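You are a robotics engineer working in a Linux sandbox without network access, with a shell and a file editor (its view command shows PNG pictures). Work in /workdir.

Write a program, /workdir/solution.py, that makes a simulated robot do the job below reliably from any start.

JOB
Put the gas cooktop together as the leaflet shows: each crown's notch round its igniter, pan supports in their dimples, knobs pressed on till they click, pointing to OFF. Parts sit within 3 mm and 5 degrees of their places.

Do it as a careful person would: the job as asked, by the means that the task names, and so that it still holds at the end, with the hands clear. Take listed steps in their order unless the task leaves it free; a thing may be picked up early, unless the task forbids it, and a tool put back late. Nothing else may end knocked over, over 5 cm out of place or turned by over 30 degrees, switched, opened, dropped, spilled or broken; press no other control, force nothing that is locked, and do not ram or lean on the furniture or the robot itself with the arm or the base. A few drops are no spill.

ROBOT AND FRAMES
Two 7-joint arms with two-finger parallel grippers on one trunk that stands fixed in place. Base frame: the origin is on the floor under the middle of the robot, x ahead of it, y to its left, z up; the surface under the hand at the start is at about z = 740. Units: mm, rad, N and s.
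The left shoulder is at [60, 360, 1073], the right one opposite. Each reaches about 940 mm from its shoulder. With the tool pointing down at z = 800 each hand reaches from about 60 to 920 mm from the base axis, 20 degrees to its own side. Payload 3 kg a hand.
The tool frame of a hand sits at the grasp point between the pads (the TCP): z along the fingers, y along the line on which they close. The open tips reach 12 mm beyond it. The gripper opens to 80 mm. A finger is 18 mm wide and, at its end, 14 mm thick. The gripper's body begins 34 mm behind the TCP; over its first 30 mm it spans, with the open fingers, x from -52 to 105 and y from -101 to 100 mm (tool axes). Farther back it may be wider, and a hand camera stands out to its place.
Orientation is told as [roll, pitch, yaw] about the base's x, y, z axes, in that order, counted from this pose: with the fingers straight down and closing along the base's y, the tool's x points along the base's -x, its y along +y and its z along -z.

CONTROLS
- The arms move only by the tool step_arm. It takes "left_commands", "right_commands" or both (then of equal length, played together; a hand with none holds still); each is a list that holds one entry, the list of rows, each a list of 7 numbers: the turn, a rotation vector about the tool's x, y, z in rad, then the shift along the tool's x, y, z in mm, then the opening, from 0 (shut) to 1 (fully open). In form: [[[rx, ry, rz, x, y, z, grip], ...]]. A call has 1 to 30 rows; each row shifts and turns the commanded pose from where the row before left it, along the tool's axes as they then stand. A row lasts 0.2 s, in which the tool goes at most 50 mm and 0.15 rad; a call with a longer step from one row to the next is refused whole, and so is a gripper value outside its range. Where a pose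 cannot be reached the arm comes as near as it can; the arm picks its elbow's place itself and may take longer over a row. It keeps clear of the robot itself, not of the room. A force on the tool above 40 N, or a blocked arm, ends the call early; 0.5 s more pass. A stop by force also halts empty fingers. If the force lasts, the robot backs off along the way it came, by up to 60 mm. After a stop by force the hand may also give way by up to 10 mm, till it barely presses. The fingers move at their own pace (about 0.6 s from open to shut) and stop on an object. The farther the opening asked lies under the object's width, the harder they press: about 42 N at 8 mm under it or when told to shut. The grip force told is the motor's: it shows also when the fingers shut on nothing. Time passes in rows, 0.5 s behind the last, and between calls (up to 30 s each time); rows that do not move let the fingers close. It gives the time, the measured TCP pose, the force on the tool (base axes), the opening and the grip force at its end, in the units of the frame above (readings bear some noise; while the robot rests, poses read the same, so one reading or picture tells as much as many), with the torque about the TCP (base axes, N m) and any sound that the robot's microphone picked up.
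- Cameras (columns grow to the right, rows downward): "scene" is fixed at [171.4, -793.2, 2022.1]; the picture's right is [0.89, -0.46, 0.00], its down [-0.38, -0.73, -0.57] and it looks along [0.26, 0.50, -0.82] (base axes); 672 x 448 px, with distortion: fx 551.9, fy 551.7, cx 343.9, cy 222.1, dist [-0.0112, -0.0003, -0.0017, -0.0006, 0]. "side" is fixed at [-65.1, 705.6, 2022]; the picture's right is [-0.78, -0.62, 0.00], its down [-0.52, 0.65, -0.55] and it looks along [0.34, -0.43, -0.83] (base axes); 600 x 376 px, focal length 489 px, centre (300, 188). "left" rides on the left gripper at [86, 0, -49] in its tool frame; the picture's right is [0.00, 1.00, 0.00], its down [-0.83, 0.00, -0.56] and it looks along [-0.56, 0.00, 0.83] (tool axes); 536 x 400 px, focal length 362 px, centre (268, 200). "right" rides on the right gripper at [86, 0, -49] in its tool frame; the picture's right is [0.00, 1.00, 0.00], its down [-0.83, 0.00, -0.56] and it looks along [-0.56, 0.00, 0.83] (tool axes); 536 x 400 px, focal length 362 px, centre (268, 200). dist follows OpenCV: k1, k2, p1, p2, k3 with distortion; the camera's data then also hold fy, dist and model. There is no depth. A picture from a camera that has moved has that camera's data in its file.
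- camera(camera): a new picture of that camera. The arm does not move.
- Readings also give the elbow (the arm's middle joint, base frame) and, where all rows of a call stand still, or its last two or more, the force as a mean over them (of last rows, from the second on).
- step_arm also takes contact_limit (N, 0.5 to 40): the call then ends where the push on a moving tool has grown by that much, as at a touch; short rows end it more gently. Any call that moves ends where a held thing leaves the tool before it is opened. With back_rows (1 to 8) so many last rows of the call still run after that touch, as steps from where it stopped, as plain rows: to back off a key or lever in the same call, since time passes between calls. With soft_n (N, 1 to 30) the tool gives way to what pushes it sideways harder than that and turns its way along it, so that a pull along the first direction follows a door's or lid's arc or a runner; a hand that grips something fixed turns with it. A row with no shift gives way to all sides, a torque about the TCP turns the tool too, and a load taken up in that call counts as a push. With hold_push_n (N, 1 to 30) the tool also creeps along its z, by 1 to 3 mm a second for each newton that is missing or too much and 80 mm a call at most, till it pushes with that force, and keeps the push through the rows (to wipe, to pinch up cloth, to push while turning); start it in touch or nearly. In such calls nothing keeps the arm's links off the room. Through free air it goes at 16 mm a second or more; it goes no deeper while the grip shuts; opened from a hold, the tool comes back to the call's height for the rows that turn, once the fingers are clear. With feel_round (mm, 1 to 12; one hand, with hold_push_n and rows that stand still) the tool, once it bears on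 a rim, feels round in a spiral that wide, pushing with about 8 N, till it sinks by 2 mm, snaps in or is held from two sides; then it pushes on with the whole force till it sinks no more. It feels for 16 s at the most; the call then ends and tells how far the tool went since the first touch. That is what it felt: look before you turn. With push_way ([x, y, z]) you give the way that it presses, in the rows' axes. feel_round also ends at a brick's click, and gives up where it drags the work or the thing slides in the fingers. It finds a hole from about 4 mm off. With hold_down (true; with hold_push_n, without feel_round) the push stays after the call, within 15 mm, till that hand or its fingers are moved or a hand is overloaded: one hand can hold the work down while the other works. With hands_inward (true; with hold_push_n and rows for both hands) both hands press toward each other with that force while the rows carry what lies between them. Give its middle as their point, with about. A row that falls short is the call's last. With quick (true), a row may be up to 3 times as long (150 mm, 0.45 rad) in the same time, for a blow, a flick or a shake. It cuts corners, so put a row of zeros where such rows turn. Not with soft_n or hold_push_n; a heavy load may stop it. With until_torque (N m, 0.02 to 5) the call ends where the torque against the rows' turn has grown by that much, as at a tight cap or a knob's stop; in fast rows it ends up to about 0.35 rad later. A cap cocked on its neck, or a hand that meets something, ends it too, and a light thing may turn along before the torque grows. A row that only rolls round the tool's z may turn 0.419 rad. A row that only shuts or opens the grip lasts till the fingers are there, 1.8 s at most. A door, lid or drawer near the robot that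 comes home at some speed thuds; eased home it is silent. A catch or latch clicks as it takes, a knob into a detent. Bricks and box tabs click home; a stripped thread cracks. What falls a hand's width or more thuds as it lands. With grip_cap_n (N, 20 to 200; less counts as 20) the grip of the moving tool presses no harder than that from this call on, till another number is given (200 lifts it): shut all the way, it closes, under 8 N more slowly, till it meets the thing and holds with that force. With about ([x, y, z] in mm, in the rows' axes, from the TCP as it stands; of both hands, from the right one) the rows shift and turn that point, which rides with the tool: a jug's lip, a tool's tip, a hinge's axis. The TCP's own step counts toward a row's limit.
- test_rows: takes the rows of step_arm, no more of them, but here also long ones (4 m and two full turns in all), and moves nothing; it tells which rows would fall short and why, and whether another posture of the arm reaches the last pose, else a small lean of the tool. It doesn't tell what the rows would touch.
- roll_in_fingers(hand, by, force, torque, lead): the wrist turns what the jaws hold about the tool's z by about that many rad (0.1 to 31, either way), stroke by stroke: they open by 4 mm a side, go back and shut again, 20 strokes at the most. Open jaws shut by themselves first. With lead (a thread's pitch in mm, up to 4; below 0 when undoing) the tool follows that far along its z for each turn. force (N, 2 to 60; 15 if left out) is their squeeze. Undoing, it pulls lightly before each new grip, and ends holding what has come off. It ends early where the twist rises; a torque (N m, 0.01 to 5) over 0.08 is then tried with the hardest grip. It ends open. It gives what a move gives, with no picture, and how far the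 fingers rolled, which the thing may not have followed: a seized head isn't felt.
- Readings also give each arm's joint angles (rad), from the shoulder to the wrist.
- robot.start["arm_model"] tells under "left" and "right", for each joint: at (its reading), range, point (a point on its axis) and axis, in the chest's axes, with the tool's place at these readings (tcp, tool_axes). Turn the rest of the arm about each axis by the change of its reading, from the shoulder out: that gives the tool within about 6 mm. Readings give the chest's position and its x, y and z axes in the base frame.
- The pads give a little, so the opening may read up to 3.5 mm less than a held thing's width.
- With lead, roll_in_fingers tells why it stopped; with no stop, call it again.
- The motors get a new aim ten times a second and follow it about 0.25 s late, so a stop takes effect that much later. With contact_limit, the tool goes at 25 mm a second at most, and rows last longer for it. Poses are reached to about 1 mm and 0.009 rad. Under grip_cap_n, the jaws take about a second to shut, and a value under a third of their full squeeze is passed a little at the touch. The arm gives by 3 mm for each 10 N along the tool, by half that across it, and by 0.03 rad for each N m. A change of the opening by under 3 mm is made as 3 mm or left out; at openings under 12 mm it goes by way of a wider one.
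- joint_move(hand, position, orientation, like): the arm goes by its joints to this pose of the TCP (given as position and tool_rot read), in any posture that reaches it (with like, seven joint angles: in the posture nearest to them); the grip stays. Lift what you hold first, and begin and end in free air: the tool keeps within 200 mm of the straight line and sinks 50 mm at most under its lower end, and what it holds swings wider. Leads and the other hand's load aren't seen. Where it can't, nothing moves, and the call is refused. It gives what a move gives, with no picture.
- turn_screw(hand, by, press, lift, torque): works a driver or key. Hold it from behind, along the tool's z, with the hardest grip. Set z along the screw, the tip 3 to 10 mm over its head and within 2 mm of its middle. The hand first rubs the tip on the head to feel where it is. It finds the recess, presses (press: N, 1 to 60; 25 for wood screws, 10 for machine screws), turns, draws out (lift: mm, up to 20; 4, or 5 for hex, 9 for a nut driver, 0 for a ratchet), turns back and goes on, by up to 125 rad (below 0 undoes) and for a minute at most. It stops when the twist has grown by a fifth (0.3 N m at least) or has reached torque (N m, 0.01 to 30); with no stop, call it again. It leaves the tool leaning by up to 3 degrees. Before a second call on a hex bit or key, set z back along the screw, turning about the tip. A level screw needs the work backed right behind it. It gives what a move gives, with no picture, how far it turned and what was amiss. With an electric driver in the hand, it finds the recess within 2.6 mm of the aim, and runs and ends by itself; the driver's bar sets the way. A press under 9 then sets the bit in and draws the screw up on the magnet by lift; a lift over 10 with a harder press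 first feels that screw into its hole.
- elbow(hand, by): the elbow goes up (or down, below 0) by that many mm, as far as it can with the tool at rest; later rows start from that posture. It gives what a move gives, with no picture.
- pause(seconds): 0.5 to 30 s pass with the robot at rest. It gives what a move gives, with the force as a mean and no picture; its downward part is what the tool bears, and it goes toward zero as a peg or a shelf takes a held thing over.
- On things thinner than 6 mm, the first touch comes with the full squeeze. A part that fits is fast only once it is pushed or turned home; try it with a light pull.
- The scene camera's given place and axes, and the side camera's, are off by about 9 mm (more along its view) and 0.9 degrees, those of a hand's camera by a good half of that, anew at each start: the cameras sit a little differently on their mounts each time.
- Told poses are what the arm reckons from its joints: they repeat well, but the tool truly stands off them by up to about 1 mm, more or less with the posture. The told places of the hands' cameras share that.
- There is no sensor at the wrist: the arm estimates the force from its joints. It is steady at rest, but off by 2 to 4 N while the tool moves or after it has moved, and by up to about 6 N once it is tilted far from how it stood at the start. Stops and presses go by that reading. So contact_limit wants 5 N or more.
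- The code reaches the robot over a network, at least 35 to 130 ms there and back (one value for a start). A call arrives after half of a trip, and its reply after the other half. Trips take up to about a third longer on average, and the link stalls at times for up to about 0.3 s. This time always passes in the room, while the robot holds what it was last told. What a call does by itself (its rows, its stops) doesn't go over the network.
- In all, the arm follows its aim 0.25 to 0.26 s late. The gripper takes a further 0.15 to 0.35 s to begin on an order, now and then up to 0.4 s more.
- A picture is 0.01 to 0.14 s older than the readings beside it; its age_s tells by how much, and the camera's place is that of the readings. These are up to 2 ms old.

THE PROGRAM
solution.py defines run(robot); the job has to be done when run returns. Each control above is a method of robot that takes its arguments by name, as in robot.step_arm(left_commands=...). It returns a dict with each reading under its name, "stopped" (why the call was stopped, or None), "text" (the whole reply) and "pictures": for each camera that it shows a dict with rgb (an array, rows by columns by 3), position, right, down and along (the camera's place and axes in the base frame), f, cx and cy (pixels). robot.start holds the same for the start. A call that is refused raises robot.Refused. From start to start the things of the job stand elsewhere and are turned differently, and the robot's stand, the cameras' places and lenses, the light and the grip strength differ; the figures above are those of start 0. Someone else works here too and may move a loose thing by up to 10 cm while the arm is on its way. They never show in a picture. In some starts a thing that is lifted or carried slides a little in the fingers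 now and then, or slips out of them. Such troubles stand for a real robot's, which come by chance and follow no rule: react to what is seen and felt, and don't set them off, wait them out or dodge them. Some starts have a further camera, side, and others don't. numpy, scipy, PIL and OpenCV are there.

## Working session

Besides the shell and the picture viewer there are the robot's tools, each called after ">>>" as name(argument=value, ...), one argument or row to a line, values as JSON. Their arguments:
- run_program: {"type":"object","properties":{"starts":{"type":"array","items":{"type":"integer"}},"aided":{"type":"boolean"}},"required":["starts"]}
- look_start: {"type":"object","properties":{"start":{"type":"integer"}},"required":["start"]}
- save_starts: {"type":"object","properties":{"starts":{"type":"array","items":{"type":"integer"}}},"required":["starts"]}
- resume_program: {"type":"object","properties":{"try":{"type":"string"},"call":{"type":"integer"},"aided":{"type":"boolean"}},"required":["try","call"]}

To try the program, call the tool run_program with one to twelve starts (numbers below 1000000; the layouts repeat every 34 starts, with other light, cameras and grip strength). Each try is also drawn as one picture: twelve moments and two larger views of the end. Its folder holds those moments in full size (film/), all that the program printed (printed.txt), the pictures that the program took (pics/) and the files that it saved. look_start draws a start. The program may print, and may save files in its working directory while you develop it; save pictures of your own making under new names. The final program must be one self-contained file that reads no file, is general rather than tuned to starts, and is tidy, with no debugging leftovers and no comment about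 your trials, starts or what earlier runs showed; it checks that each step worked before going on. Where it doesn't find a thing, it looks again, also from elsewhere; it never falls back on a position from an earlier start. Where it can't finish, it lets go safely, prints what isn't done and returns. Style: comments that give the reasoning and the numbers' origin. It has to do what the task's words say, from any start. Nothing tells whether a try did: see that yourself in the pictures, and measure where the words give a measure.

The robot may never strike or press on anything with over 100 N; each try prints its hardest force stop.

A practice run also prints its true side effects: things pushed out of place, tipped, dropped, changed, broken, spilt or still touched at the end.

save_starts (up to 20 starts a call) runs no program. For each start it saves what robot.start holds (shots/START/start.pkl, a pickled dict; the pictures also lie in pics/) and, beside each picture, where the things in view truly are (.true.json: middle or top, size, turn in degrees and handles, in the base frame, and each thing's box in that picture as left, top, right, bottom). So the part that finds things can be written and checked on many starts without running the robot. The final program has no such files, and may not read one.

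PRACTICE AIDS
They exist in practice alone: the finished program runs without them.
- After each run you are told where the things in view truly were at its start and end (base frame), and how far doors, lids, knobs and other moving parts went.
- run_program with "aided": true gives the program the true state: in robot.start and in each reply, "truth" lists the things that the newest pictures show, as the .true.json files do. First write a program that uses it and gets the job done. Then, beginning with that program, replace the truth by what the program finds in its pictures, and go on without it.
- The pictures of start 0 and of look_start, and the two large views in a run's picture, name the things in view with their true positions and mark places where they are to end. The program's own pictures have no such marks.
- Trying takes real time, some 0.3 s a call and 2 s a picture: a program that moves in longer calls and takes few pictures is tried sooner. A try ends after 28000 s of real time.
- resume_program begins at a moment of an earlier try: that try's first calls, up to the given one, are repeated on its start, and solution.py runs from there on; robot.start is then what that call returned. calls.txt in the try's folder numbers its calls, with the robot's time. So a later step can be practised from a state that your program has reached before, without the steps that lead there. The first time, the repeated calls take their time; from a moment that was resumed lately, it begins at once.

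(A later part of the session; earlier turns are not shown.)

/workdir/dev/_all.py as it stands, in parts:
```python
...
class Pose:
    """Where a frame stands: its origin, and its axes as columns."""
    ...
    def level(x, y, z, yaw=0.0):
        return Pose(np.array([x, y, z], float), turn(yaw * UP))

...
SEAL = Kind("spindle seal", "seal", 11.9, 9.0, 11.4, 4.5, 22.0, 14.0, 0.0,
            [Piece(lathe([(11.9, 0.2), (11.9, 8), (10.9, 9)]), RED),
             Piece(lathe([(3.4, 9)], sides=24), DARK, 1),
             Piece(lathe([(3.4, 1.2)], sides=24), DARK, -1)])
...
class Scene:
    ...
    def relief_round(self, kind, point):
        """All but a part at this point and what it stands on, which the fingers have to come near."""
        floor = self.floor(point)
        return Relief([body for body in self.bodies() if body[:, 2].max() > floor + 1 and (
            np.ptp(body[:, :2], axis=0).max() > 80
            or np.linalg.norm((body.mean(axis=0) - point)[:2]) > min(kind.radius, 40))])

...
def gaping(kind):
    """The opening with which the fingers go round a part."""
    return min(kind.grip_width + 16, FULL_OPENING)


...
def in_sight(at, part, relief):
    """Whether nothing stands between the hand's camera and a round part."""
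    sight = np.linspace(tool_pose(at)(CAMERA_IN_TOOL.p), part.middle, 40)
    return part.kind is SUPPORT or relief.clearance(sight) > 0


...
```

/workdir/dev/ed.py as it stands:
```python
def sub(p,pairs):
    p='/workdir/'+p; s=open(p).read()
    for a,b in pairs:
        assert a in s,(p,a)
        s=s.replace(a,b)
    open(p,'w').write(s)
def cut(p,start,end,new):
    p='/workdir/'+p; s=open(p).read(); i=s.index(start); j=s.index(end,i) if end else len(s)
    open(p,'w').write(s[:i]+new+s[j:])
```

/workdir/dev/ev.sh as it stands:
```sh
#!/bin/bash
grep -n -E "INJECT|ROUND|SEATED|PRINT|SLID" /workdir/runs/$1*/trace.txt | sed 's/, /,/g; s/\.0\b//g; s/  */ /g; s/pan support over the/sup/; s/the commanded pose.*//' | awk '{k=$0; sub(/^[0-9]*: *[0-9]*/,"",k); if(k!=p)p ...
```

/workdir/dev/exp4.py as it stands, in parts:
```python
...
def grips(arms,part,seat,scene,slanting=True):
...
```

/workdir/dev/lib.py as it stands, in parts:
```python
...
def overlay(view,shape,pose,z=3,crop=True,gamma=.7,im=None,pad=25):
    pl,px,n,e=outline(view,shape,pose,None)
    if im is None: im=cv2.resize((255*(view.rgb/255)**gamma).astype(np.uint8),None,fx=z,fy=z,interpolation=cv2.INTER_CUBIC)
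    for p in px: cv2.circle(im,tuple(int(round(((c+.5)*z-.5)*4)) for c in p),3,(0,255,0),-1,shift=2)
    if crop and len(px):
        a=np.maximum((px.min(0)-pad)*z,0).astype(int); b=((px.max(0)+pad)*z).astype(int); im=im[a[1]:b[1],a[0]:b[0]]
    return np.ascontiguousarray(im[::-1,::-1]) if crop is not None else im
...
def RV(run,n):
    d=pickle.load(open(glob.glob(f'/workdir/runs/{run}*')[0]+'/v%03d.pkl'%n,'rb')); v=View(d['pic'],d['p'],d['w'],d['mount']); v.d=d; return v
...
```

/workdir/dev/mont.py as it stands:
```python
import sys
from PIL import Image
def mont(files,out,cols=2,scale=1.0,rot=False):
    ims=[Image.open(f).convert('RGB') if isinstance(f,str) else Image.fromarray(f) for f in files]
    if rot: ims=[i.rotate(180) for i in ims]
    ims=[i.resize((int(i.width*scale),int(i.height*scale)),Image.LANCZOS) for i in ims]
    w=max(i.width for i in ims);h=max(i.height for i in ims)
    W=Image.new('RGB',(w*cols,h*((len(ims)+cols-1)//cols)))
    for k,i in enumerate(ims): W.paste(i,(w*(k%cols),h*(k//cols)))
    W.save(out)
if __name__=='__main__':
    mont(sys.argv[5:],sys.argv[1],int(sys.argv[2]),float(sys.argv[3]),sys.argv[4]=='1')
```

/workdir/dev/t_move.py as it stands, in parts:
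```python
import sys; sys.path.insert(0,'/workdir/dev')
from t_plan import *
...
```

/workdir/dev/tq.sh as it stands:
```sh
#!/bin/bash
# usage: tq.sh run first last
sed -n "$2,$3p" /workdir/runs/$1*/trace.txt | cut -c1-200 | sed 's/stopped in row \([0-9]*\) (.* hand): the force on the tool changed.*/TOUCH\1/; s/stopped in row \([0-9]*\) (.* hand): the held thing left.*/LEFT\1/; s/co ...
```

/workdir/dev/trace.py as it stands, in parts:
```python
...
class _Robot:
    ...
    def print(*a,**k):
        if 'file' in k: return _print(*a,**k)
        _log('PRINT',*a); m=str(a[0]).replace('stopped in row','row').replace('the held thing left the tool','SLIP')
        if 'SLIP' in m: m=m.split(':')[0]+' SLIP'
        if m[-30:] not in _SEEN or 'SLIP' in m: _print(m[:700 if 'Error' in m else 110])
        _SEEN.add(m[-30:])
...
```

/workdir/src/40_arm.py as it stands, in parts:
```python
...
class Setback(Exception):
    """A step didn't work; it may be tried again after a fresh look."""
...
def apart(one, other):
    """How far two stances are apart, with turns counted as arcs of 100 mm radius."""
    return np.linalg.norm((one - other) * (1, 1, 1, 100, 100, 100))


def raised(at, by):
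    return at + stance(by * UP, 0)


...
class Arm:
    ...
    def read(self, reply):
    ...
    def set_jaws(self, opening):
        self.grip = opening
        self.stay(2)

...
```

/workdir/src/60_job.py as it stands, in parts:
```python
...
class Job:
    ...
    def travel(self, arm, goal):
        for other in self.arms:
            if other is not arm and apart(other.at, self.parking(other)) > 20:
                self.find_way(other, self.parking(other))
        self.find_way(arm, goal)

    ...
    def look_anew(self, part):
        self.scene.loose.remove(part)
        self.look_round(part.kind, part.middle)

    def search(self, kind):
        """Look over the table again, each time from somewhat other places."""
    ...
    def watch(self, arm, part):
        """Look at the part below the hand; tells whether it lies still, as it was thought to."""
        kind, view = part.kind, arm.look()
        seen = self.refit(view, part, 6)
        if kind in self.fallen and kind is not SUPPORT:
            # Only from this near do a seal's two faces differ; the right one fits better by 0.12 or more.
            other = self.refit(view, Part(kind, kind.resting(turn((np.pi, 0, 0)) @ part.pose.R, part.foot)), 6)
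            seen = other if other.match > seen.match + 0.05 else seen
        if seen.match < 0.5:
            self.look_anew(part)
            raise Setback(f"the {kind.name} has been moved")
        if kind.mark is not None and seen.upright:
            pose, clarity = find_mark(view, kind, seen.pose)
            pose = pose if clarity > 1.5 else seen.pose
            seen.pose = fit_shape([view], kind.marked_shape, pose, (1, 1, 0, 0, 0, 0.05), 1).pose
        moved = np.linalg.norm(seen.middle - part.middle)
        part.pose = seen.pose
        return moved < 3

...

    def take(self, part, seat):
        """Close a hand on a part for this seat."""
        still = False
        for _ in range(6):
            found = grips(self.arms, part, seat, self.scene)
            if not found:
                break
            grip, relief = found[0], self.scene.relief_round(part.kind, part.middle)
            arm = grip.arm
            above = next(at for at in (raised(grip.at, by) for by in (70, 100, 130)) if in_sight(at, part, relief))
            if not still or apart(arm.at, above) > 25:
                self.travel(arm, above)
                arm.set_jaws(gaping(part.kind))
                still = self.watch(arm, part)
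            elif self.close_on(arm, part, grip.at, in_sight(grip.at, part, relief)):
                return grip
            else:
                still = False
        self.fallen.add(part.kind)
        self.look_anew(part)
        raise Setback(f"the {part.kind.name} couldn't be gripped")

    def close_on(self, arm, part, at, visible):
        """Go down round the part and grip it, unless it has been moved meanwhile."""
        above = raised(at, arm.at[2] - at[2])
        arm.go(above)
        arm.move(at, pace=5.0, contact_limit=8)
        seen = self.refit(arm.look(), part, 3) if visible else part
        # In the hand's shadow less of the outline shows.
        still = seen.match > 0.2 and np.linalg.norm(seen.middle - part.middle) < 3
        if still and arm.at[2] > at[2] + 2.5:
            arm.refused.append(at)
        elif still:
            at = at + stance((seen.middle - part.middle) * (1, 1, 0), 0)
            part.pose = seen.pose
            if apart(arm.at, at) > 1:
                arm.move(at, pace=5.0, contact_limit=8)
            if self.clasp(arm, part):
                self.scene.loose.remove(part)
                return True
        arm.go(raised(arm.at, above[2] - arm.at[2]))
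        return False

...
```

```bash
cd /workdir && dev/tq.sh 029_start134 529 568; echo ....; dev/tq.sh 029_start134 349 381;  echo ....; dev/tq.sh 029_start134 870 893
```

```text
 773 #466 take r 15 [425.7,-285.1,826.2] [0,16,10.4] f [-0.5,-0.8,-1.5] w 38.1 e [181,-328,1374] 
 774 #467 take r 2 [425.6,-285.1,826.2] [0,16,10.4] f [-0.5,-0.7,-1.3] w 38.1 e [181,-328,1374] 
 774 LOOK v090 watch
 774 fit refit m0.90 n80 d [-2.7,1.9,0] rpy[0,0,0] -> [422.1,-283.6,749] -149.7
 774 fit refit m0.76 n80 d [-2.3,2,0] rpy[0,0,0] -> [422.5,-283.5,739.8] 149.7
 775 #470 take r 3 [423.2,-283.8,825.8] [-0.1,16,12.5] f [0.2,-1.3,-1.1] w 38.1 e [180,-327,1375] 
 776 #471 take r 2 [423.2,-283.8,825.8] [0,16,12.5] f [0.1,-1.3,-1.1] w 38.1 e [180,-327,1375] 
 776 LOOK v091 watch
 776 fit refit m0.95 n80 d [-0.2,-0.2,0] rpy[0,0,0] -> [421.9,-283.8,749] -149.7
 776 fit refit m0.79 n80 d [0.3,-0.1,0] rpy[0,0,0] -> [422.4,-283.7,739.8] 149.7
 778 #473 close_on r 3 [422.6,-282.9,826.1] [0,16,12] f [0.1,-1.3,-0.2] w 38.1 e [180,-327,1375] 
 782 #474 close_on r 17 {'cl': 8} [422.8,-284.4,755.5] [0,16,12] f [-1.1,-0.5,-0.1] w 38.1 e [241,-306,1339] 
 782 LOOK v092 close_on
 782 fit refit m0.88 n129 d [-0.2,-0.1,0] rpy[0,0,0] -> [421.7,-283.9,749] -149.7
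 783 #476 clasp r 2 [422.8,-284.4,755.5] [0,16,12] f [-1,-0.3,-0.2] w 20.7 e [241,-306,1339] 
 783 TOOK near seal right c2.6 [422.8,-283.6,756] [11.9,-16,0] STAGE
 786 #478 hand_over r 14 [430,-280.5,1028.8] [0.3,0.9,1.1] f [1.6,-0.6,-0.4] w 0 e [-1,-395,1392] thud LEFT12
 786 PRINT near seal: the right arm was stopped: LEFT12
 787 #479 empty_hands r 3 [430,-280.5,1028.8] [0.3,1,1.2] f [1.3,-0.4,-0.2] w 0 e [0,-395,1392] 
 788 #481 views_round r 5 [382.6,-342,1030.9] [-0.1,14.3,12.1] f [1.3,-0.6,1.1] w 0 e [-16,-404,1388] 
 790 #482 views_round r 2 [382.5,-342,1030.9] [-0.1,14.3,12.1] f [1.2,-0.7,1.1] w 79.6 e [-16,-404,1388] 
 790 LOOK v093 views_round
 792 #485 views_round r 5 [424.9,-230.1,1017.4] [0,26.5,12] f [-0.2,-0.6,0.7] w 79.6 e [99,-352,1397] 
 793 #486 views_round r 2 [424.7,-230.4,1017.5] [0.1,26.4,12] f [-0.3,-0.7,0.8] w 79.6 e [99,-353,1397] 
 793 LOOK v094 views_round
 793 ROUND spindle seal [430,-280,1029] [([550.1,-88.1,813.5],162,0.63)] [([560,-78,794],0),([1141,-451,744],87)]
 797 #489 take r 10 [549.3,-86.9,892.1] [-0.2,16.1,74.3] f [-0.6,0.8,-0.2] w 79.6 e [226,-260,1336] 
 798 #490 take r 2 [549.3,-87.1,892.2] [-0.3,16.1,74.2] f [-0.7,0.8,0] w 37.7 e [226,-260,1336] 
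 798 LOOK v095 watch
 798 fit refit m0.40 n80 d [9.3,2.4,-0.4] rpy[-1.6,-0.2,-0.3] -> [559.1,-84.3,817.4] 2.2
 798 fit refit m0.22 n81 d [7,2.2,-0.2] rpy[-1.3,0.4,-0.5] -> [556.8,-87.2,809.2] -2.9
 801 #493 views_round r 8 [523.6,-161,1030.5] [-0.1,14.5,29.4] f [-1,-0.5,1.2] w 37.7 e [152,-319,1384] 
 803 #494 views_round r 2 [523.4,-160.6,1030.6] [0.2,14.6,29] f [0.4,-0.1,0.4] w 79.7 e [152,-319,1384] 
 803 LOOK v096 views_round
 804 #497 views_round r 5 [530.2,-42.1,1018.1] [0,26.3,29.3] f [-0.9,-0.4,-0.1] w 79.7 e [225,-250,1333] 
 805 #498 views_round r 2 [530.1,-42.1,1018] [0,26.3,29.3] f [-0.8,-0.7,-0.1] w 79.7 e [224,-250,1333] 
 805 LOOK v097 views_round
 805 ROUND spindle seal [550,-88,813] [] [([560,-78,794],0),([1141,-451,744],87)]
 805 PRINT near seal: the spindle seal has been moved
 810 #501 look_from r 6 [500.4,-100.7,1185.5] [0,29.3,0.1] f [-0.3,-0.4,0.5] w 79.7 e [177,-302,1372] 
....
 514 ROUND pan support [429,-252,864] [([473.2,497.3,801.1],11,0.72),([424.2,-291.8,779],0,0.94)] [([471,494,786],12),([424,-292,762],0)]
 526 #317 take r 12 [339.6,-600.5,1060.9] [0.1,0.2,-0.2] f [0.2,0.7,-0.9] w 80.1 e [-51,-350,1380] 
 532 #319 take l 25 [434.1,-251.9,854.7] [0,0.1,-95.5] f [0.8,-1.8,-1.4] w 0 e [268,160,1226] 
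 532 PRINT pan support over the large burner: the left arm was stopped: it fell short
 534 #321 take l 3 [428.2,-252.9,856.1] [0,0.1,-96] f [1.3,-0.3,-2.7] w 0 e [266,160,1228] 
 535 #322 take l 2 [428.3,-252.9,856.2] [0,0.1,-96] f [1.2,-0.3,-2.7] w 21.1 e [266,160,1228] 
 535 LOOK v060 watch
 535 fit refit m0.82 n979 d [0.1,0,0] rpy[0,0,-0.2] -> [424.3,-291.8,740] 83.8
 536 #324 close_on l 3 [428.3,-252.9,856.1] [0,0.1,-96.5] f [1.2,-1.1,-2.6] w 21.1 e [266,160,1228] 
 540 #325 close_on l 16 {'cl': 8} [428.5,-253.3,786.1] [0.2,-0.1,-96.2] f [1.8,-1.1,1.2] w 21.1 e [275,145,1192] 
 540 LOOK v061 close_on
 540 fit refit m0.73 n426 d [-0.1,0,0] rpy[0,0,0] -> [424.3,-291.8,740] 83.7
 542 #327 clasp l 2 [428.4,-253.3,786.1] [0.1,-0.1,-96.2] f [0.7,-0.6,1.2] w 4.8 e [275,145,1192] 
 542 TOOK pan support over the large burner left c6.1 [428.6,-253,786.5] [-96.2,0,0] direct
 542 test_rows left hand would fall short: row 2 (row 2: the arm would meet the other arm; short by 14 mm and 0 rad; another posture of the arm reaches the last pose)
 549 #330 line_up l 27 [467.6,260.4,855.9] [0,0.2,-0.2] f [1.1,-2.5,-4.5] w 4.8 e [162,341,1383] 
 549 LOOK v062 line_up
 549 fit check_hold m0.70 n334 d [1.1,0.3,-0.5] rpy[0,-1,0.1] -> [507.1,260.5,809.1] 179.8
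 549 hold [-39.7,0.3,46.7] part [507.1,260.5,809.1] rpy[0.2,0.7,179.8] []
 549 fit plate_in m1.00 n131 d [-0.5,0.1,0.1] rpy[0,0,-0.1] -> [504.6,65.3,790.1] -0.1
 550 #332 line_up l 3 [466.3,259.5,852.3] [0.4,0.7,-0.2] f [2.4,-1.8,-3.9] w 4.8 e [165,341,1381] 
 550 LOOK v063 line_up
 550 fit check_hold m0.68 n329 d [0.4,-0.1,0] rpy[0,-0.5,0] -> [505.8,259.9,805.1] 179.7
 550 hold [-40.1,0.2,46.7] part [505.8,259.9,805.1] rpy[-0.2,0.6,179.7] []
 550 fit plate_in m1.00 n132 d [-0.7,0.1,0] rpy[0,0,-0.1] -> [504.4,65.3,790] -0.1
 552 #334 line_up l 3 [465.7,260.4,853.1] [-0.3,1.1,-0.2] f [1.5,-1.7,-5.4] w 4.8 e [164,341,1382] 
 554 #335 put_home l 10 {'cl': 6} [465.2,260,836.5] [0.1,0.9,0.2] f [0.1,-1.3,-4.2] w 4.8 e [181,341,1376] TOUCH10
 555 #336 let_go l 2 [465.3,260,836.5] [0.1,0.9,0.2] f [0.5,-1.1,-1] w 20.7 e [181,341,1376] 
 557 #337 let_go l 6 [465.4,259.8,891] [0.1,1,0.2] f [2.2,-1.4,-1] w 20.7 e [128,340,1392] 
 557 LOOK v064 inspect
 557 fit plate_in m0.99 n135 d [-0.2,0,0.1] rpy[0,0,0] -> [504.9,65.2,790.1] -0.1
 557 fit seen_home m0.80 n948 d [-1.2,0.1,-0.3] rpy[0,-0.1,0.2] -> [503.9,260.3,789.7] -179.8
 557 SEATED pan support over the large burner [([504,260,812],0,0,[790,834])]
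....
 1308 fit refit m0.90 n118 d [1.3,1.1,0] rpy[0,0,0] -> [461,-249.2,740] -59.8
 1308 fit refit m0.32 n126 d [-0.5,-1.7,0] rpy[0,0,0] -> [459.2,-251.9,766] 59.8
 1308 fit watch m0.92 n146 d [0,0,0] rpy[0,0,0.4] -> [461,-249.2,740] -59.4
 1310 #907 close_on r 3 [461.4,-248.6,833.4] [0.2,-0.3,50.6] f [1,0.2,-0.5] w 49.6 e [178,-323,1375] 
 1314 #908 close_on r 17 {'cl': 8} [460.7,-250.1,763] [-0.1,0.4,50.6] f [1.2,1,0.7] w 49.6 e [241,-301,1338] 
 1314 LOOK v208 close_on
 1314 fit refit m0.72 n163 d [0.3,0.1,0] rpy[0,0,0] -> [461.3,-249.1,740] -59.4
 1315 #910 close_on r 3 {'cl': 8} [460.4,-248.9,763.2] [-0.2,-0.1,50.6] f [1.8,-0.4,-0.4] w 49.6 e [242,-301,1338] 
 1317 #911 clasp r 2 [460.4,-248.9,763.2] [-0.2,-0.1,50.6] f [1.9,-0.6,-0.5] w 33.2 e [242,-301,1338] 
 1317 TOOK far knob right c2.6 [461,-249.2,763] [50.6,0,0] direct
 1320 #913 line_up r 14 [561,-77.8,850.9] [0.1,-0.2,110] f [0.4,0.3,-0.3] w 33.2 e [243,-272,1329] 
 1320 LOOK v209 line_up
 1320 fit check_hold m0.93 n116 d [0.1,-0.4,0.2] rpy[0.3,0.1,0] -> [560.9,-77.8,827.9] 0
 1320 hold [0,0.1,23] part [560.9,-77.8,827.9] rpy[0.3,0.2,0] [([561,-78,841],-89,0,[828,854])]
 1320 fit plate_in m0.84 n136 d [-0.1,-0.1,0.2] rpy[0,0,0.1] -> [505.1,65.1,790.2] 0.1
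 1322 #915 line_up r 3 [560,-78.2,844.9] [-0.1,0.2,110] f [1.3,0.5,-0.3] w 33.2 e [245,-270,1327] 
 1325 #916 put_home r 16 {'cl': 6} [560.5,-78,816.1] [-0.1,0.2,110] f [-0.8,-1.1,1.5] w 33 e [260,-263,1313] stopped in row 15 (right hand): the force on the tool chan
 1329 #917 put_home r 18 {'cl': 30} [560.3,-78.3,814.6] [-0.1,0.2,109.9] f [0.5,-0.5,1.5] w 33 e [261,-264,1312] snap stopped in row 16 (right hand): the force on the tool 
 1330 #918 let_go r 2 [560.3,-78.3,814.5] [-0.1,0.2,109.9] f [0.2,-0.1,0.8] w 50 e [261,-264,1312] 
 1332 #919 let_go r 6 [559.9,-77.8,869.2] [-0.1,0.2,109.9] f [0.6,0,0.3] w 50 e [234,-277,1337] 
 1332 LOOK v210 inspect
 1332 fit plate_in m0.91 n215 d [-0.3,-0.2,0.2] rpy[0,0,0.1] -> [504.8,65,790.2] 0.1
 1332 fit seen_home m0.95 n162 d [-0.1,0.2,-0.6] rpy[-0.3,-0.3,2.5] -> [559.9,-77.8,791.6] 2.6
 1332 SEATED far knob [([560,-78,805],-87,0,[792,818])]
```

```bash
cd /workdir && python - <<'E'
import sys; sys.path.insert(0,'dev')
from lib import *
ims=[]
for n in (68,69,172,173):
    v=RV('029_start163',n); im=overlay(v,SEAL.shape,Pose.level(652,-126.4,740),z=1,crop=False); ims.append(im)
mont(ims,'v/m.png',2,1.0)
E
```

```text
(no output)
```

View /workdir/v/m.png

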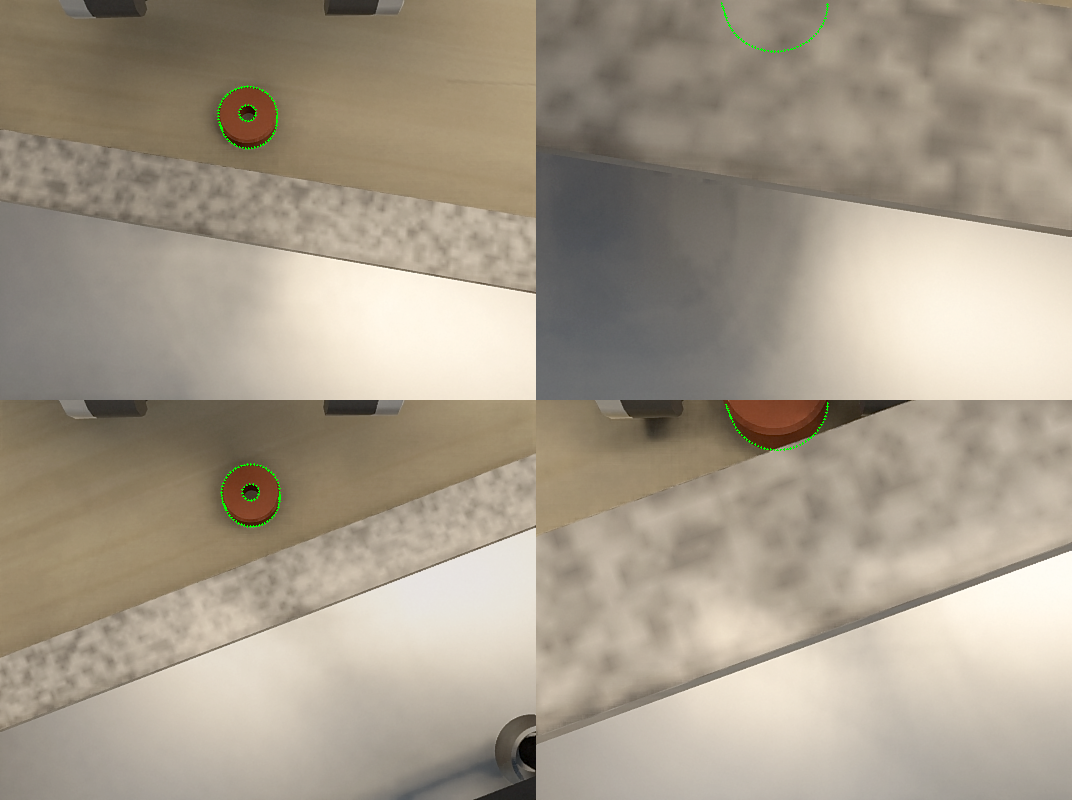

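```bash
cd /workdir && python - <<'E'
import sys; sys.path.insert(0,'/workdir/dev')
from ed import *
cut('src/60_job.py','    def take(self, part, seat):','    def close_on(','''    def take(self, part, seat):
        """Close a hand on a part for this seat."""
        still, missed = False, []
        for _ in range(7):
            found = grips(self.arms, part, seat, self.scene)
            if not found:
                break
            grip, relief = found[0], self.scene.relief_round(part.kind, part.middle)
            arm = grip.arm
            above = next(at for at in (raised(grip.at, by) for by in (70, 100, 130)) if in_sight(at, part, relief))
            if not still or apart(arm.at, above) > 25:
                self.travel(arm, above)
                arm.set_jaws(gaping(part.kind))
                still = self.watch(arm, part)
            # If the part is still there after a miss, something may hide it from below: the jaws will tell.
            elif self.close_on(arm, part, grip.at, in_sight(grip.at, part, relief) and not missed):
                return grip
            else:
                still = False
                missed.append(grip)
        for grip in missed:
            grip.arm.refused.append(grip.at)
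        self.fallen.add(part.kind)
        self.look_anew(part)
        raise Setback(f"the {part.kind.name} couldn't be gripped")

''')
sub('src/60_job.py',[('''            # Only from this near do a seal's two faces differ; the right one fits better by 0.12 or more.
''','''            # Only from this near do a seal's two faces differ; the right one fits better by 0.04 to 0.2.
'''),('seen.match + 0.05 else','seen.match + 0.02 else')])
E
python dev/build.py dev/trace.py dev/inject.py
```

```text
2031 lines
```

>>> run_program(
  starts=[136,137,138,139,140,141,142,143],
  aided=true,
)

```text
start 136: the program ran to its end; ended at 944 s after 680 calls; force stops 0; side effects: none; picture: runs/030_start136/film.png
truly, at the start (base frame, mm): large burner crown middle [682.0, 377.0, 751.0], turned -13.0 degrees; large burner cap middle [721.0, 531.0, 746.0], turned -128.0 degrees; pan support middle [441.0, 423.0, 762.0], turned 33.0 degrees; spindle seal middle [779.0, -446.0, 744.0], turned -48.0 degrees; small burner crown middle [629.0, -277.0, 751.0], turned -55.0 degrees; small burner cap middle [772.0, -344.0, 746.0], turned 82.0 degrees; pan support middle [393.0, -358.0, 762.0], turned 177.0 degrees; spindle seal middle [472.0, -496.0, 744.0], turned -109.0 degrees; cooktop knob middle [938.0, -387.0, 753.0], turned 33.0 degrees; cooktop knob middle [611.0, -393.0, 753.0], turned -161.0 degrees; leaflet middle [871.0, -27.0, 873.0], turned -86.0 degrees
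truly, at the end (base frame, mm): large burner crown middle [506.0, 160.0, 804.0], turned -90.0 degrees; large burner cap middle [506.0, 160.0, 816.0], turned 179.0 degrees; pan support middle [505.0, 160.0, 812.0], turned 90.0 degrees; spindle seal middle [479.0, -190.0, 801.0], turned 146.0 degrees; small burner crown middle [506.0, -34.0, 804.0], turned -90.0 degrees; small burner cap middle [506.0, -35.0, 816.0], turned -10.0 degrees; pan support middle [506.0, -34.0, 812.0], turned 180.0 degrees; spindle seal middle [561.0, -178.0, 794.0], turned 10.0 degrees; cooktop knob middle [938.0, -387.0, 753.0], turned 33.0 degrees; cooktop knob middle [560.0, -178.0, 805.0], turned -89.0 degrees
small crown: injected slip
large cap: injected slip
small cap: injected slip
small cap SLIP
small cap SLIP
small cap SLIP
pan support over the large burner: injected slip
pan support over the small burner: injected slip
near seal: injected slip
near seal: no hand can get at the spindle seal
near seal: no spindle seal was found
Not done: near seal, near knob
time 944 real 796 cpu 148 calls 680 pics 151

start 137: the program ran to its end; ended at 482 s after 341 calls; force stops 0; side effects: none; picture: runs/030_start137/film.png
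truly, at the start (base frame, mm): large burner crown middle [647.0, 366.0, 751.0], turned 107.0 degrees; large burner cap middle [712.0, 493.0, 746.0], turned 80.0 degrees; pan support middle [490.0, 450.0, 762.0], turned -88.0 degrees; spindle seal middle [667.0, -519.0, 744.0], turned 164.0 degrees; small burner crown middle [707.0, -287.0, 751.0], turned -140.0 degrees; small burner cap middle [792.0, -351.0, 746.0], turned 173.0 degrees; pan support middle [442.0, -349.0, 762.0], turned 178.0 degrees; spindle seal middle [573.0, -300.0, 744.0], turned 50.0 degrees; cooktop knob middle [865.0, -341.0, 753.0], turned -7.0 degrees; cooktop knob middle [673.0, -375.0, 753.0], turned 4.0 degrees
truly, at the end (base frame, mm): large burner crown middle [556.0, 160.0, 804.0], turned -90.0 degrees; large burner cap middle [555.0, 160.0, 816.0], turned 10.0 degrees; pan support middle [521.0, 359.0, 786.0], turned -91.0 degrees; spindle seal middle [667.0, -519.0, 744.0], turned 164.0 degrees; small burner crown middle [556.0, -35.0, 804.0], turned -90.0 degrees; small burner cap middle [555.0, -35.0, 816.0], turned -113.0 degrees; pan support middle [397.0, -358.0, 755.0], turned -179.0 degrees; spindle seal middle [573.0, -300.0, 744.0], turned 50.0 degrees; cooktop knob middle [865.0, -341.0, 753.0], turned -7.0 degrees; cooktop knob middle [673.0, -375.0, 753.0], turned 4.0 degrees
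large crown: injected slip
large cap: injected slip
small cap: injected slip
pan support over the large burner: injected slip
pan support over the large burner: there is no room on the table
Not done: pan support over the large burner, pan support over the small burner, far seal, near seal, far knob,
time 482 real 400 cpu 58 calls 341 pics 56

start 138: the program ran to its end; ended at 1131 s after 713 calls; force stops 0; side effects: none; picture: runs/030_start138/film.png
truly, at the start (base frame, mm): large burner crown middle [496.0, 793.0, 751.0], turned 113.0 degrees; large burner cap middle [511.0, 641.0, 746.0], turned 73.0 degrees; pan support middle [313.0, 809.0, 762.0], turned -171.0 degrees; spindle seal middle [834.0, 124.0, 744.0], turned 76.0 degrees; small burner crown middle [607.0, 46.0, 751.0], turned 96.0 degrees; small burner cap middle [468.0, -17.0, 746.0], turned -121.0 degrees; pan support middle [309.0, -57.0, 762.0], turned -171.0 degrees; spindle seal middle [471.0, -236.0, 744.0], turned -160.0 degrees; cooktop knob middle [699.0, -189.0, 753.0], turned -86.0 degrees; cooktop knob middle [761.0, 48.0, 753.0], turned 79.0 degrees; leaflet middle [693.0, 321.0, 873.0], turned -93.0 degrees
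truly, at the end (base frame, mm): large burner crown middle [406.0, 460.0, 804.0], turned -92.0 degrees; large burner cap middle [405.0, 460.0, 816.0], turned 154.0 degrees; pan support middle [405.0, 460.0, 812.0], turned 90.0 degrees; spindle seal middle [499.0, 22.0, 751.0], turned 75.0 degrees; small burner crown middle [405.0, 265.0, 804.0], turned -90.0 degrees; small burner cap middle [405.0, 265.0, 816.0], turned -162.0 degrees; pan support middle [404.0, 265.0, 812.0], turned -90.0 degrees; cooktop knob middle [528.0, -154.0, 753.0], turned 85.0 degrees; cooktop knob middle [460.0, 122.0, 805.0], turned -90.0 degrees; bearing ring middle [580.0, -635.0, 744.0], turned -90.0 degrees; bearing ring middle [560.0, -725.0, 744.0], turned -90.0 degrees; chrome base ring middle [550.0, -815.0, 745.0], turned -90.0 degrees
small crown: injected slip
large cap: injected slip
large cap: the large cap has been moved
small cap: injected slip
pan support over the large burner: injected slip
near seal: injected slip
near seal: no spindle seal was found
near seal: no hand can get at the spindle seal
far knob: injected slip
Not done: near seal, near knob
time 1131 real 1043 cpu 229 calls 713 pics 147

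start 139: the program ran to its end; ended at 981 s after 653 calls; force stops 0; side effects: none; picture: runs/030_start139/film.png
truly, at the start (base frame, mm): large burner crown middle [680.0, 287.0, 751.0], turned -90.0 degrees; large burner cap middle [818.0, 358.0, 746.0], turned 156.0 degrees; pan support middle [505.0, 385.0, 762.0], turned -149.0 degrees; spindle seal middle [845.0, -456.0, 744.0], turned 129.0 degrees; small burner crown middle [768.0, -471.0, 751.0], turned -84.0 degrees; small burner cap middle [665.0, -383.0, 746.0], turned -39.0 degrees; pan support middle [489.0, -582.0, 762.0], turned 22.0 degrees; spindle seal middle [749.0, -608.0, 744.0], turned -82.0 degrees; cooktop knob middle [812.0, -550.0, 753.0], turned -11.0 degrees; cooktop knob middle [384.0, -392.0, 753.0], turned 16.0 degrees
truly, at the end (base frame, mm): large burner crown middle [555.0, 60.0, 804.0], turned -90.0 degrees; large burner cap middle [555.0, 60.0, 816.0], turned -34.0 degrees; pan support middle [556.0, 60.0, 812.0], turned -90.0 degrees; spindle seal middle [610.0, -277.0, 794.0], turned -132.0 degrees; small burner crown middle [556.0, -135.0, 804.0], turned -90.0 degrees; small burner cap middle [556.0, -135.0, 816.0], turned -99.0 degrees; pan support middle [555.0, -135.0, 812.0], turned 90.0 degrees; spindle seal middle [500.0, -278.0, 794.0], turned -23.0 degrees; cooktop knob middle [610.0, -278.0, 805.0], turned -90.0 degrees; cooktop knob middle [500.0, -278.0, 805.0], turned -90.0 degrees
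large crown: injected slip
small crown: injected slip
large cap: the large cap has been moved
large cap: injected slip
pan support over the large burner: injected slip
pan support over the large burner: the pan support has been moved
far seal: injected slip
far knob: injected slip
near knob: injected slip
The cooktop is put together.
time 980 real 830 cpu 131 calls 653 pics 134

start 140: the program ran to its end; ended at 962 s after 648 calls; force stops 0; side effects: none; picture: runs/030_start140/film.png
truly, at the start (base frame, mm): large burner crown middle [527.0, 338.0, 751.0], turned 171.0 degrees; large burner cap middle [576.0, 489.0, 746.0], turned 166.0 degrees; pan support middle [320.0, 411.0, 762.0], turned -101.0 degrees; spindle seal middle [609.0, -275.0, 744.0], turned -95.0 degrees; small burner crown middle [860.0, -352.0, 751.0], turned -155.0 degrees; small burner cap middle [249.0, -281.0, 746.0], turned -46.0 degrees; pan support middle [340.0, -476.0, 762.0], turned 55.0 degrees; spindle seal middle [459.0, -310.0, 744.0], turned 180.0 degrees; cooktop knob middle [719.0, -204.0, 753.0], turned -16.0 degrees; cooktop knob middle [660.0, -341.0, 753.0], turned -14.0 degrees; leaflet middle [745.0, 67.0, 873.0], turned -97.0 degrees
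truly, at the end (base frame, mm): large burner crown middle [405.0, 160.0, 804.0], turned -87.0 degrees; large burner cap middle [405.0, 161.0, 816.0], turned 49.0 degrees; pan support middle [405.0, 159.0, 812.0], turned 0.0 degrees; spindle seal middle [460.0, -178.0, 794.0], turned -14.0 degrees; small burner crown middle [405.0, -35.0, 804.0], turned -90.0 degrees; small burner cap middle [405.0, -35.0, 816.0], turned 0.0 degrees; pan support middle [405.0, -35.0, 812.0], turned 90.0 degrees; spindle seal middle [350.0, -178.0, 794.0], turned 157.0 degrees; cooktop knob middle [350.0, -178.0, 805.0], turned -90.0 degrees; cooktop knob middle [460.0, -178.0, 805.0], turned -89.0 degrees
large crown: injected slip
small crown: injected slip
small crown SLIP
large cap: injected slip
small cap: injected slip
pan support over the large burner: injected slip
near seal: injected slip
near seal: no spindle seal was found
The cooktop is put together.
time 962 real 807 cpu 104 calls 648 pics 137

start 141: the program ran to its end; ended at 672 s after 441 calls; force stops 0; side effects: none; picture: runs/030_start141/film.png
truly, at the start (base frame, mm): large burner crown middle [732.0, 391.0, 751.0], turned -45.0 degrees; large burner cap middle [628.0, 489.0, 746.0], turned -94.0 degrees; pan support middle [429.0, 471.0, 762.0], turned 62.0 degrees; spindle seal middle [700.0, -46.0, 744.0], turned 139.0 degrees; small burner crown middle [748.0, -366.0, 751.0], turned -27.0 degrees; small burner cap middle [642.0, -287.0, 746.0], turned 124.0 degrees; pan support middle [440.0, -428.0, 762.0], turned 14.0 degrees; spindle seal middle [650.0, -412.0, 744.0], turned -170.0 degrees; cooktop knob middle [935.0, -345.0, 753.0], turned 57.0 degrees; cooktop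 knob middle [845.0, -224.0, 753.0], turned 57.0 degrees; leaflet middle [855.0, 43.0, 873.0], turned -96.0 degrees
truly, at the end (base frame, mm): large burner crown middle [505.0, 160.0, 804.0], turned -85.0 degrees; large burner cap middle [503.0, 161.0, 816.0], turned -144.0 degrees; pan support middle [546.0, 367.0, 787.0], turned 48.0 degrees; spindle seal middle [700.0, -46.0, 744.0], turned 139.0 degrees; small burner crown middle [505.0, -35.0, 804.0], turned -90.0 degrees; small burner cap middle [505.0, -35.0, 816.0], turned 64.0 degrees; pan support middle [504.0, 157.0, 817.0], turned -90.0 degrees; spindle seal middle [650.0, -412.0, 744.0], turned -170.0 degrees; cooktop knob middle [935.0, -345.0, 753.0], turned 57.0 degrees; cooktop knob middle [845.0, -224.0, 753.0], turned 57.0 degrees
large crown: injected slip
small crown: injected slip
large cap: injected slip
pan support over the large burner: injected slip
pan support over the large burner: the pan support doesn't sit right
pan support over the large burner: the pan support has been moved
pan support over the large burner: the pan support doesn't go in
pan support over the large burner: there is no room on the table
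Not done: pan support over the large burner, pan support over the small burner, far seal, near seal, far knob,
time 672 real 636 cpu 104 calls 441 pics 78

start 142: the program ran to its end; ended at 897 s after 598 calls; force stops 0; side effects: none; picture: runs/030_start142/film.png
truly, at the start (base frame, mm): large burner crown middle [639.0, 460.0, 751.0], turned 117.0 degrees; large burner cap middle [770.0, 478.0, 746.0], turned 163.0 degrees; pan support middle [439.0, 510.0, 762.0], turned 146.0 degrees; spindle seal middle [893.0, -348.0, 744.0], turned -11.0 degrees; small burner crown middle [554.0, -447.0, 751.0], turned -5.0 degrees; small burner cap middle [733.0, -462.0, 746.0], turned 11.0 degrees; pan support middle [436.0, -250.0, 762.0], turned 175.0 degrees; spindle seal middle [650.0, -184.0, 744.0], turned -97.0 degrees; cooktop knob middle [886.0, -137.0, 753.0], turned -126.0 degrees; cooktop knob middle [634.0, -327.0, 753.0], turned -30.0 degrees; leaflet middle [855.0, 149.0, 873.0], turned -108.0 degrees
truly, at the end (base frame, mm): large burner crown middle [505.0, 260.0, 804.0], turned -91.0 degrees; large burner cap middle [504.0, 261.0, 816.0], turned 140.0 degrees; pan support middle [505.0, 260.0, 812.0], turned -90.0 degrees; small burner crown middle [506.0, 66.0, 804.0], turned -91.0 degrees; small burner cap middle [505.0, 65.0, 816.0], turned 73.0 degrees; pan support middle [505.0, 65.0, 812.0], turned -90.0 degrees; cooktop knob middle [560.0, -78.0, 805.0], turned -90.0 degrees; cooktop knob middle [450.0, -78.0, 805.0], turned -90.0 degrees
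small crown: injected slip
large cap: injected slip
small cap: injected slip
pan support over the large burner: injected slip
pan support over the small burner SLIP
far seal: injected slip
far knob: injected slip
The cooktop is put together.
time 897 real 751 cpu 102 calls 598 pics 118

start 143: the program ran to its end; ended at 959 s after 594 calls; force stops 0; side effects: none; picture: runs/030_start143/film.png
truly, at the start (base frame, mm): large burner crown middle [604.0, 331.0, 751.0], turned 71.0 degrees; large burner cap middle [736.0, 361.0, 746.0], turned 79.0 degrees; pan support middle [405.0, 486.0, 762.0], turned 12.0 degrees; spindle seal middle [892.0, -246.0, 744.0], turned 136.0 degrees; small burner crown middle [592.0, -286.0, 751.0], turned 11.0 degrees; small burner cap middle [564.0, -438.0, 746.0], turned -41.0 degrees; pan support middle [396.0, -352.0, 762.0], turned -88.0 degrees; spindle seal middle [797.0, -248.0, 744.0], turned 56.0 degrees; cooktop knob middle [742.0, -524.0, 753.0], turned -145.0 degrees; cooktop knob middle [818.0, -407.0, 753.0], turned -1.0 degrees; leaflet middle [838.0, 56.0, 873.0], turned -78.0 degrees
truly, at the end (base frame, mm): large burner crown middle [505.0, 160.0, 804.0], turned -91.0 degrees; large burner cap middle [505.0, 160.0, 816.0], turned -139.0 degrees; pan support middle [505.0, 160.0, 812.0], turned 0.0 degrees; spindle seal middle [450.0, -178.0, 794.0], turned 137.0 degrees; small burner crown middle [506.0, -34.0, 804.0], turned -90.0 degrees; small burner cap middle [505.0, -35.0, 816.0], turned 31.0 degrees; pan support middle [505.0, -33.0, 812.0], turned 90.0 degrees; spindle seal middle [560.0, -177.0, 794.0], turned -145.0 degrees; cooktop knob middle [560.0, -178.0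, 805.0], turned -90.0 degrees; cooktop knob middle [450.0, -178.0, 805.0], turned -91.0 degrees
large crown: injected slip
large cap: injected slip
small cap: injected slip
pan support over the small burner: injected slip
far seal: injected slip
The cooktop is put together.
time 959 real 812 cpu 86 calls 594 pics 111
```

```bash
cd /workdir; python - <<'E'
import glob,re,numpy as np
rows=[]
for f in sorted(glob.glob('runs/0[2-9]*/trace.txt')):
    L=open(f).read().split('\n'); took=None
    for i,l in enumerate(L):
        m=re.search(r'TOOK (.*?) (left|right) c\S+ (\[.*?\])',l)
        if m: took=np.array(eval(m[3]))
        if 'PRINT' in l and 'held thing left' in l:
            r=next((x for x in L[i:i+30] if 'ROUND' in x),None)
            if not r: continue
            m=re.search(r'ROUND ([a-z ]+) (\[.*?\]) (\[.*\]) (\[\(?.*\])$',r); p=np.array(eval(m[2]))
            try: tr=eval(r[r.rindex(' [(')+1:]) if not r.endswith('[]') else []
            except Exception: tr=[]
            tr=[t for t in tr if len(t)==2]
            t=min(tr,key=lambda t:np.hypot(*(np.array(t[0][:2])-p[:2])),default=None)
            rows.append((m[1],f[5:17],int(np.hypot(*(p-took)[:2])),int(p[2]),t and (int(np.hypot(*(np.array(t[0][:2])-p[:2]))),int(t[0][2]),int(t[1]))))
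for k in sorted(set(r[0] for r in rows)):
    print(k,len([r for r in rows if r[0]==k]),' '.join('d%d,z%d:%s'%(r[2],r[3],r[4] and '%d/%d/%d'%r[4]) for r in rows if r[0]==k))
E
```

```text
Traceback (most recent call last):
  File "<stdin>", line 16, in <module>
TypeError: unsupported operand type(s) for -: 'float' and 'NoneType'
```

```bash
cd /workdir && for s in 136 138; do echo == $s; dev/ev.sh 030_start$s 170 | grep -A7 "INJECT spindle" | head -12; done;  for s in 137 141; do echo == $s; dev/ev.sh 030_start$s 220 | grep -A9 "INJECT pan" | head -14; done
```

```text
== 136
502: 668 INJECT spindle seal [510.6,-225.7,853.5] [55.7,19.8,0]
505: 672 PRINT near seal: injected slip
514: 682 ROUND spindle seal [508,-224,854] [([479.1,-189.7,799.4],85,0.65)] [([479,-190,801],90),([561,-178,794],0)]
522: 691 ROUND spindle seal [479,-190,799] [([479.6,-189.8,798.9],85,0.67)] [([479,-190,801],90),([561,-178,794],0)]
523: 691 PRINT near seal: no hand can get at the spindle seal
530: 699 ROUND spindle seal [480,-190,799] [] [([479,-190,801],90),([561,-178,794],0)]
531: 699 PRINT near seal: no hand can get at the spindle seal
546: 722 ROUND spindle seal [478,-189,802] [] [([479,-190,801],90),([561,-178,794],0)]
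== 138
440: 622 INJECT spindle seal [604.4,55.2,830.8] [19.9,-16.8,0.4]
443: 626 PRINT near seal: injected slip
451: 634 ROUND spindle seal [585,98,831] [([584,73.2,744.3],0,1)] [([584,73,744],0),([459,122,794],0)]
476: 696 INJECT spindle seal [412,-239.6,1012.6] [10.3,4.5,0.1]
479: 700 PRINT near seal: injected slip
487: 707 ROUND spindle seal [412,-240,1013] [] [([499,22,751],90),([459,122,794],0)]
505: 731 PRINT near seal: no spindle seal was found
529: 760 ROUND spindle seal [500,21,751] [([499.7,21.2,751.5],90,0.77)] [([499,22,751],90),([459,122,794],0)]
536: 773 ROUND spindle seal [500,21,751] [([499.5,21,752],88,0.75)] [([499,22,751],90),([459,122,794],0)]
537: 773 PRINT near seal: no hand can get at the spindle seal
544: 785 ROUND spindle seal [500,21,752] [([499.5,21.2,751.2],90,0.76)] [([499,22,751],90),([459,122,794],0)]
== 137
251: 311 INJECT pan support [551.5,354.7,864.5] [1,-0,-0.2]
254: 315 PRINT sup large burner: injected slip
262: 324 ROUND pan support [588,368,865] [([442.2,-348.8,779],0,0.85),([521.1,364.1,801],16,0.63)] [([521,359,786],16),([442,-349,762],0)]
276: 352 INJECT pan support [368.1,-348.5,873.1] [-1.7,-0.5,-0.2]
279: 356 PRINT sup large burner: injected slip
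287: 363 ROUND pan support [379,-373,873] [([521.1,364.1,801],16,0.63),([396.3,-358,772.6],5,0.73)] [([521,359,786],16),([397,-358,755],5)]
298: 380 PRINT sup large burner: there is no room on the table
324: 397 PRINT sup small burner: there is no room on the table
354: 416 PRINT far seal: there is no room on the table
384: 435 PRINT near seal: there is no room on the table
414: 454 PRINT last look: there is no room on the table
438: 469 PRINT leaflet: there is no room on the table
449: 482 PRINT Not done: sup large burner,pan support over the small burner,far seal,near seal,far knob,near knob,the leaflet isn't back in its place
== 141
310: 384 INJECT pan support [499.7,313,864.6] [27.2,-0.2,0]
313: 387 PRINT sup large burner: injected slip
321: 395 ROUND pan support [510,314,865] [([440.9,-428.2,779],0,1),([460,303.7,808.2],18,0.41)] [([461,299,794],18),([440,-428,762],0)]
334: 418 INJECT pan support [560.8,348.3,861] [-40.2,-6.9,2.2]
337: 422 PRINT sup large burner: injected slip
345: 430 ROUND pan support [558,344,861] [([440.9,-428.2,779],0,1),([549.5,369.5,802.9],16,0.51)] [([546,366,787],17),([440,-428,762],0)]
392: 512 ROUND pan support [505,161,832] [([549.5,369.5,802.9],16,0.51),([505.9,159.6,832.3],3,0.52)] [([546,366,787],17),([506,161,817],3)]
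393: 512 PRINT sup large burner: the pan support doesn't sit right
404: 530 ROUND pan support [506,160,832] [([549.5,369.5,802.9],16,0.51),([506,159.7,832.9],3,0.5)] [([546,366,787],17),([506,161,817],3)]
405: 530 PRINT sup large burner: the pan support has been moved
431: 576 PRINT sup large burner: the pan support doesn't go in
433: 578 PRINT sup large burner: there is no room on the table
453: 590 PRINT sup small burner: there is no room on the table
```

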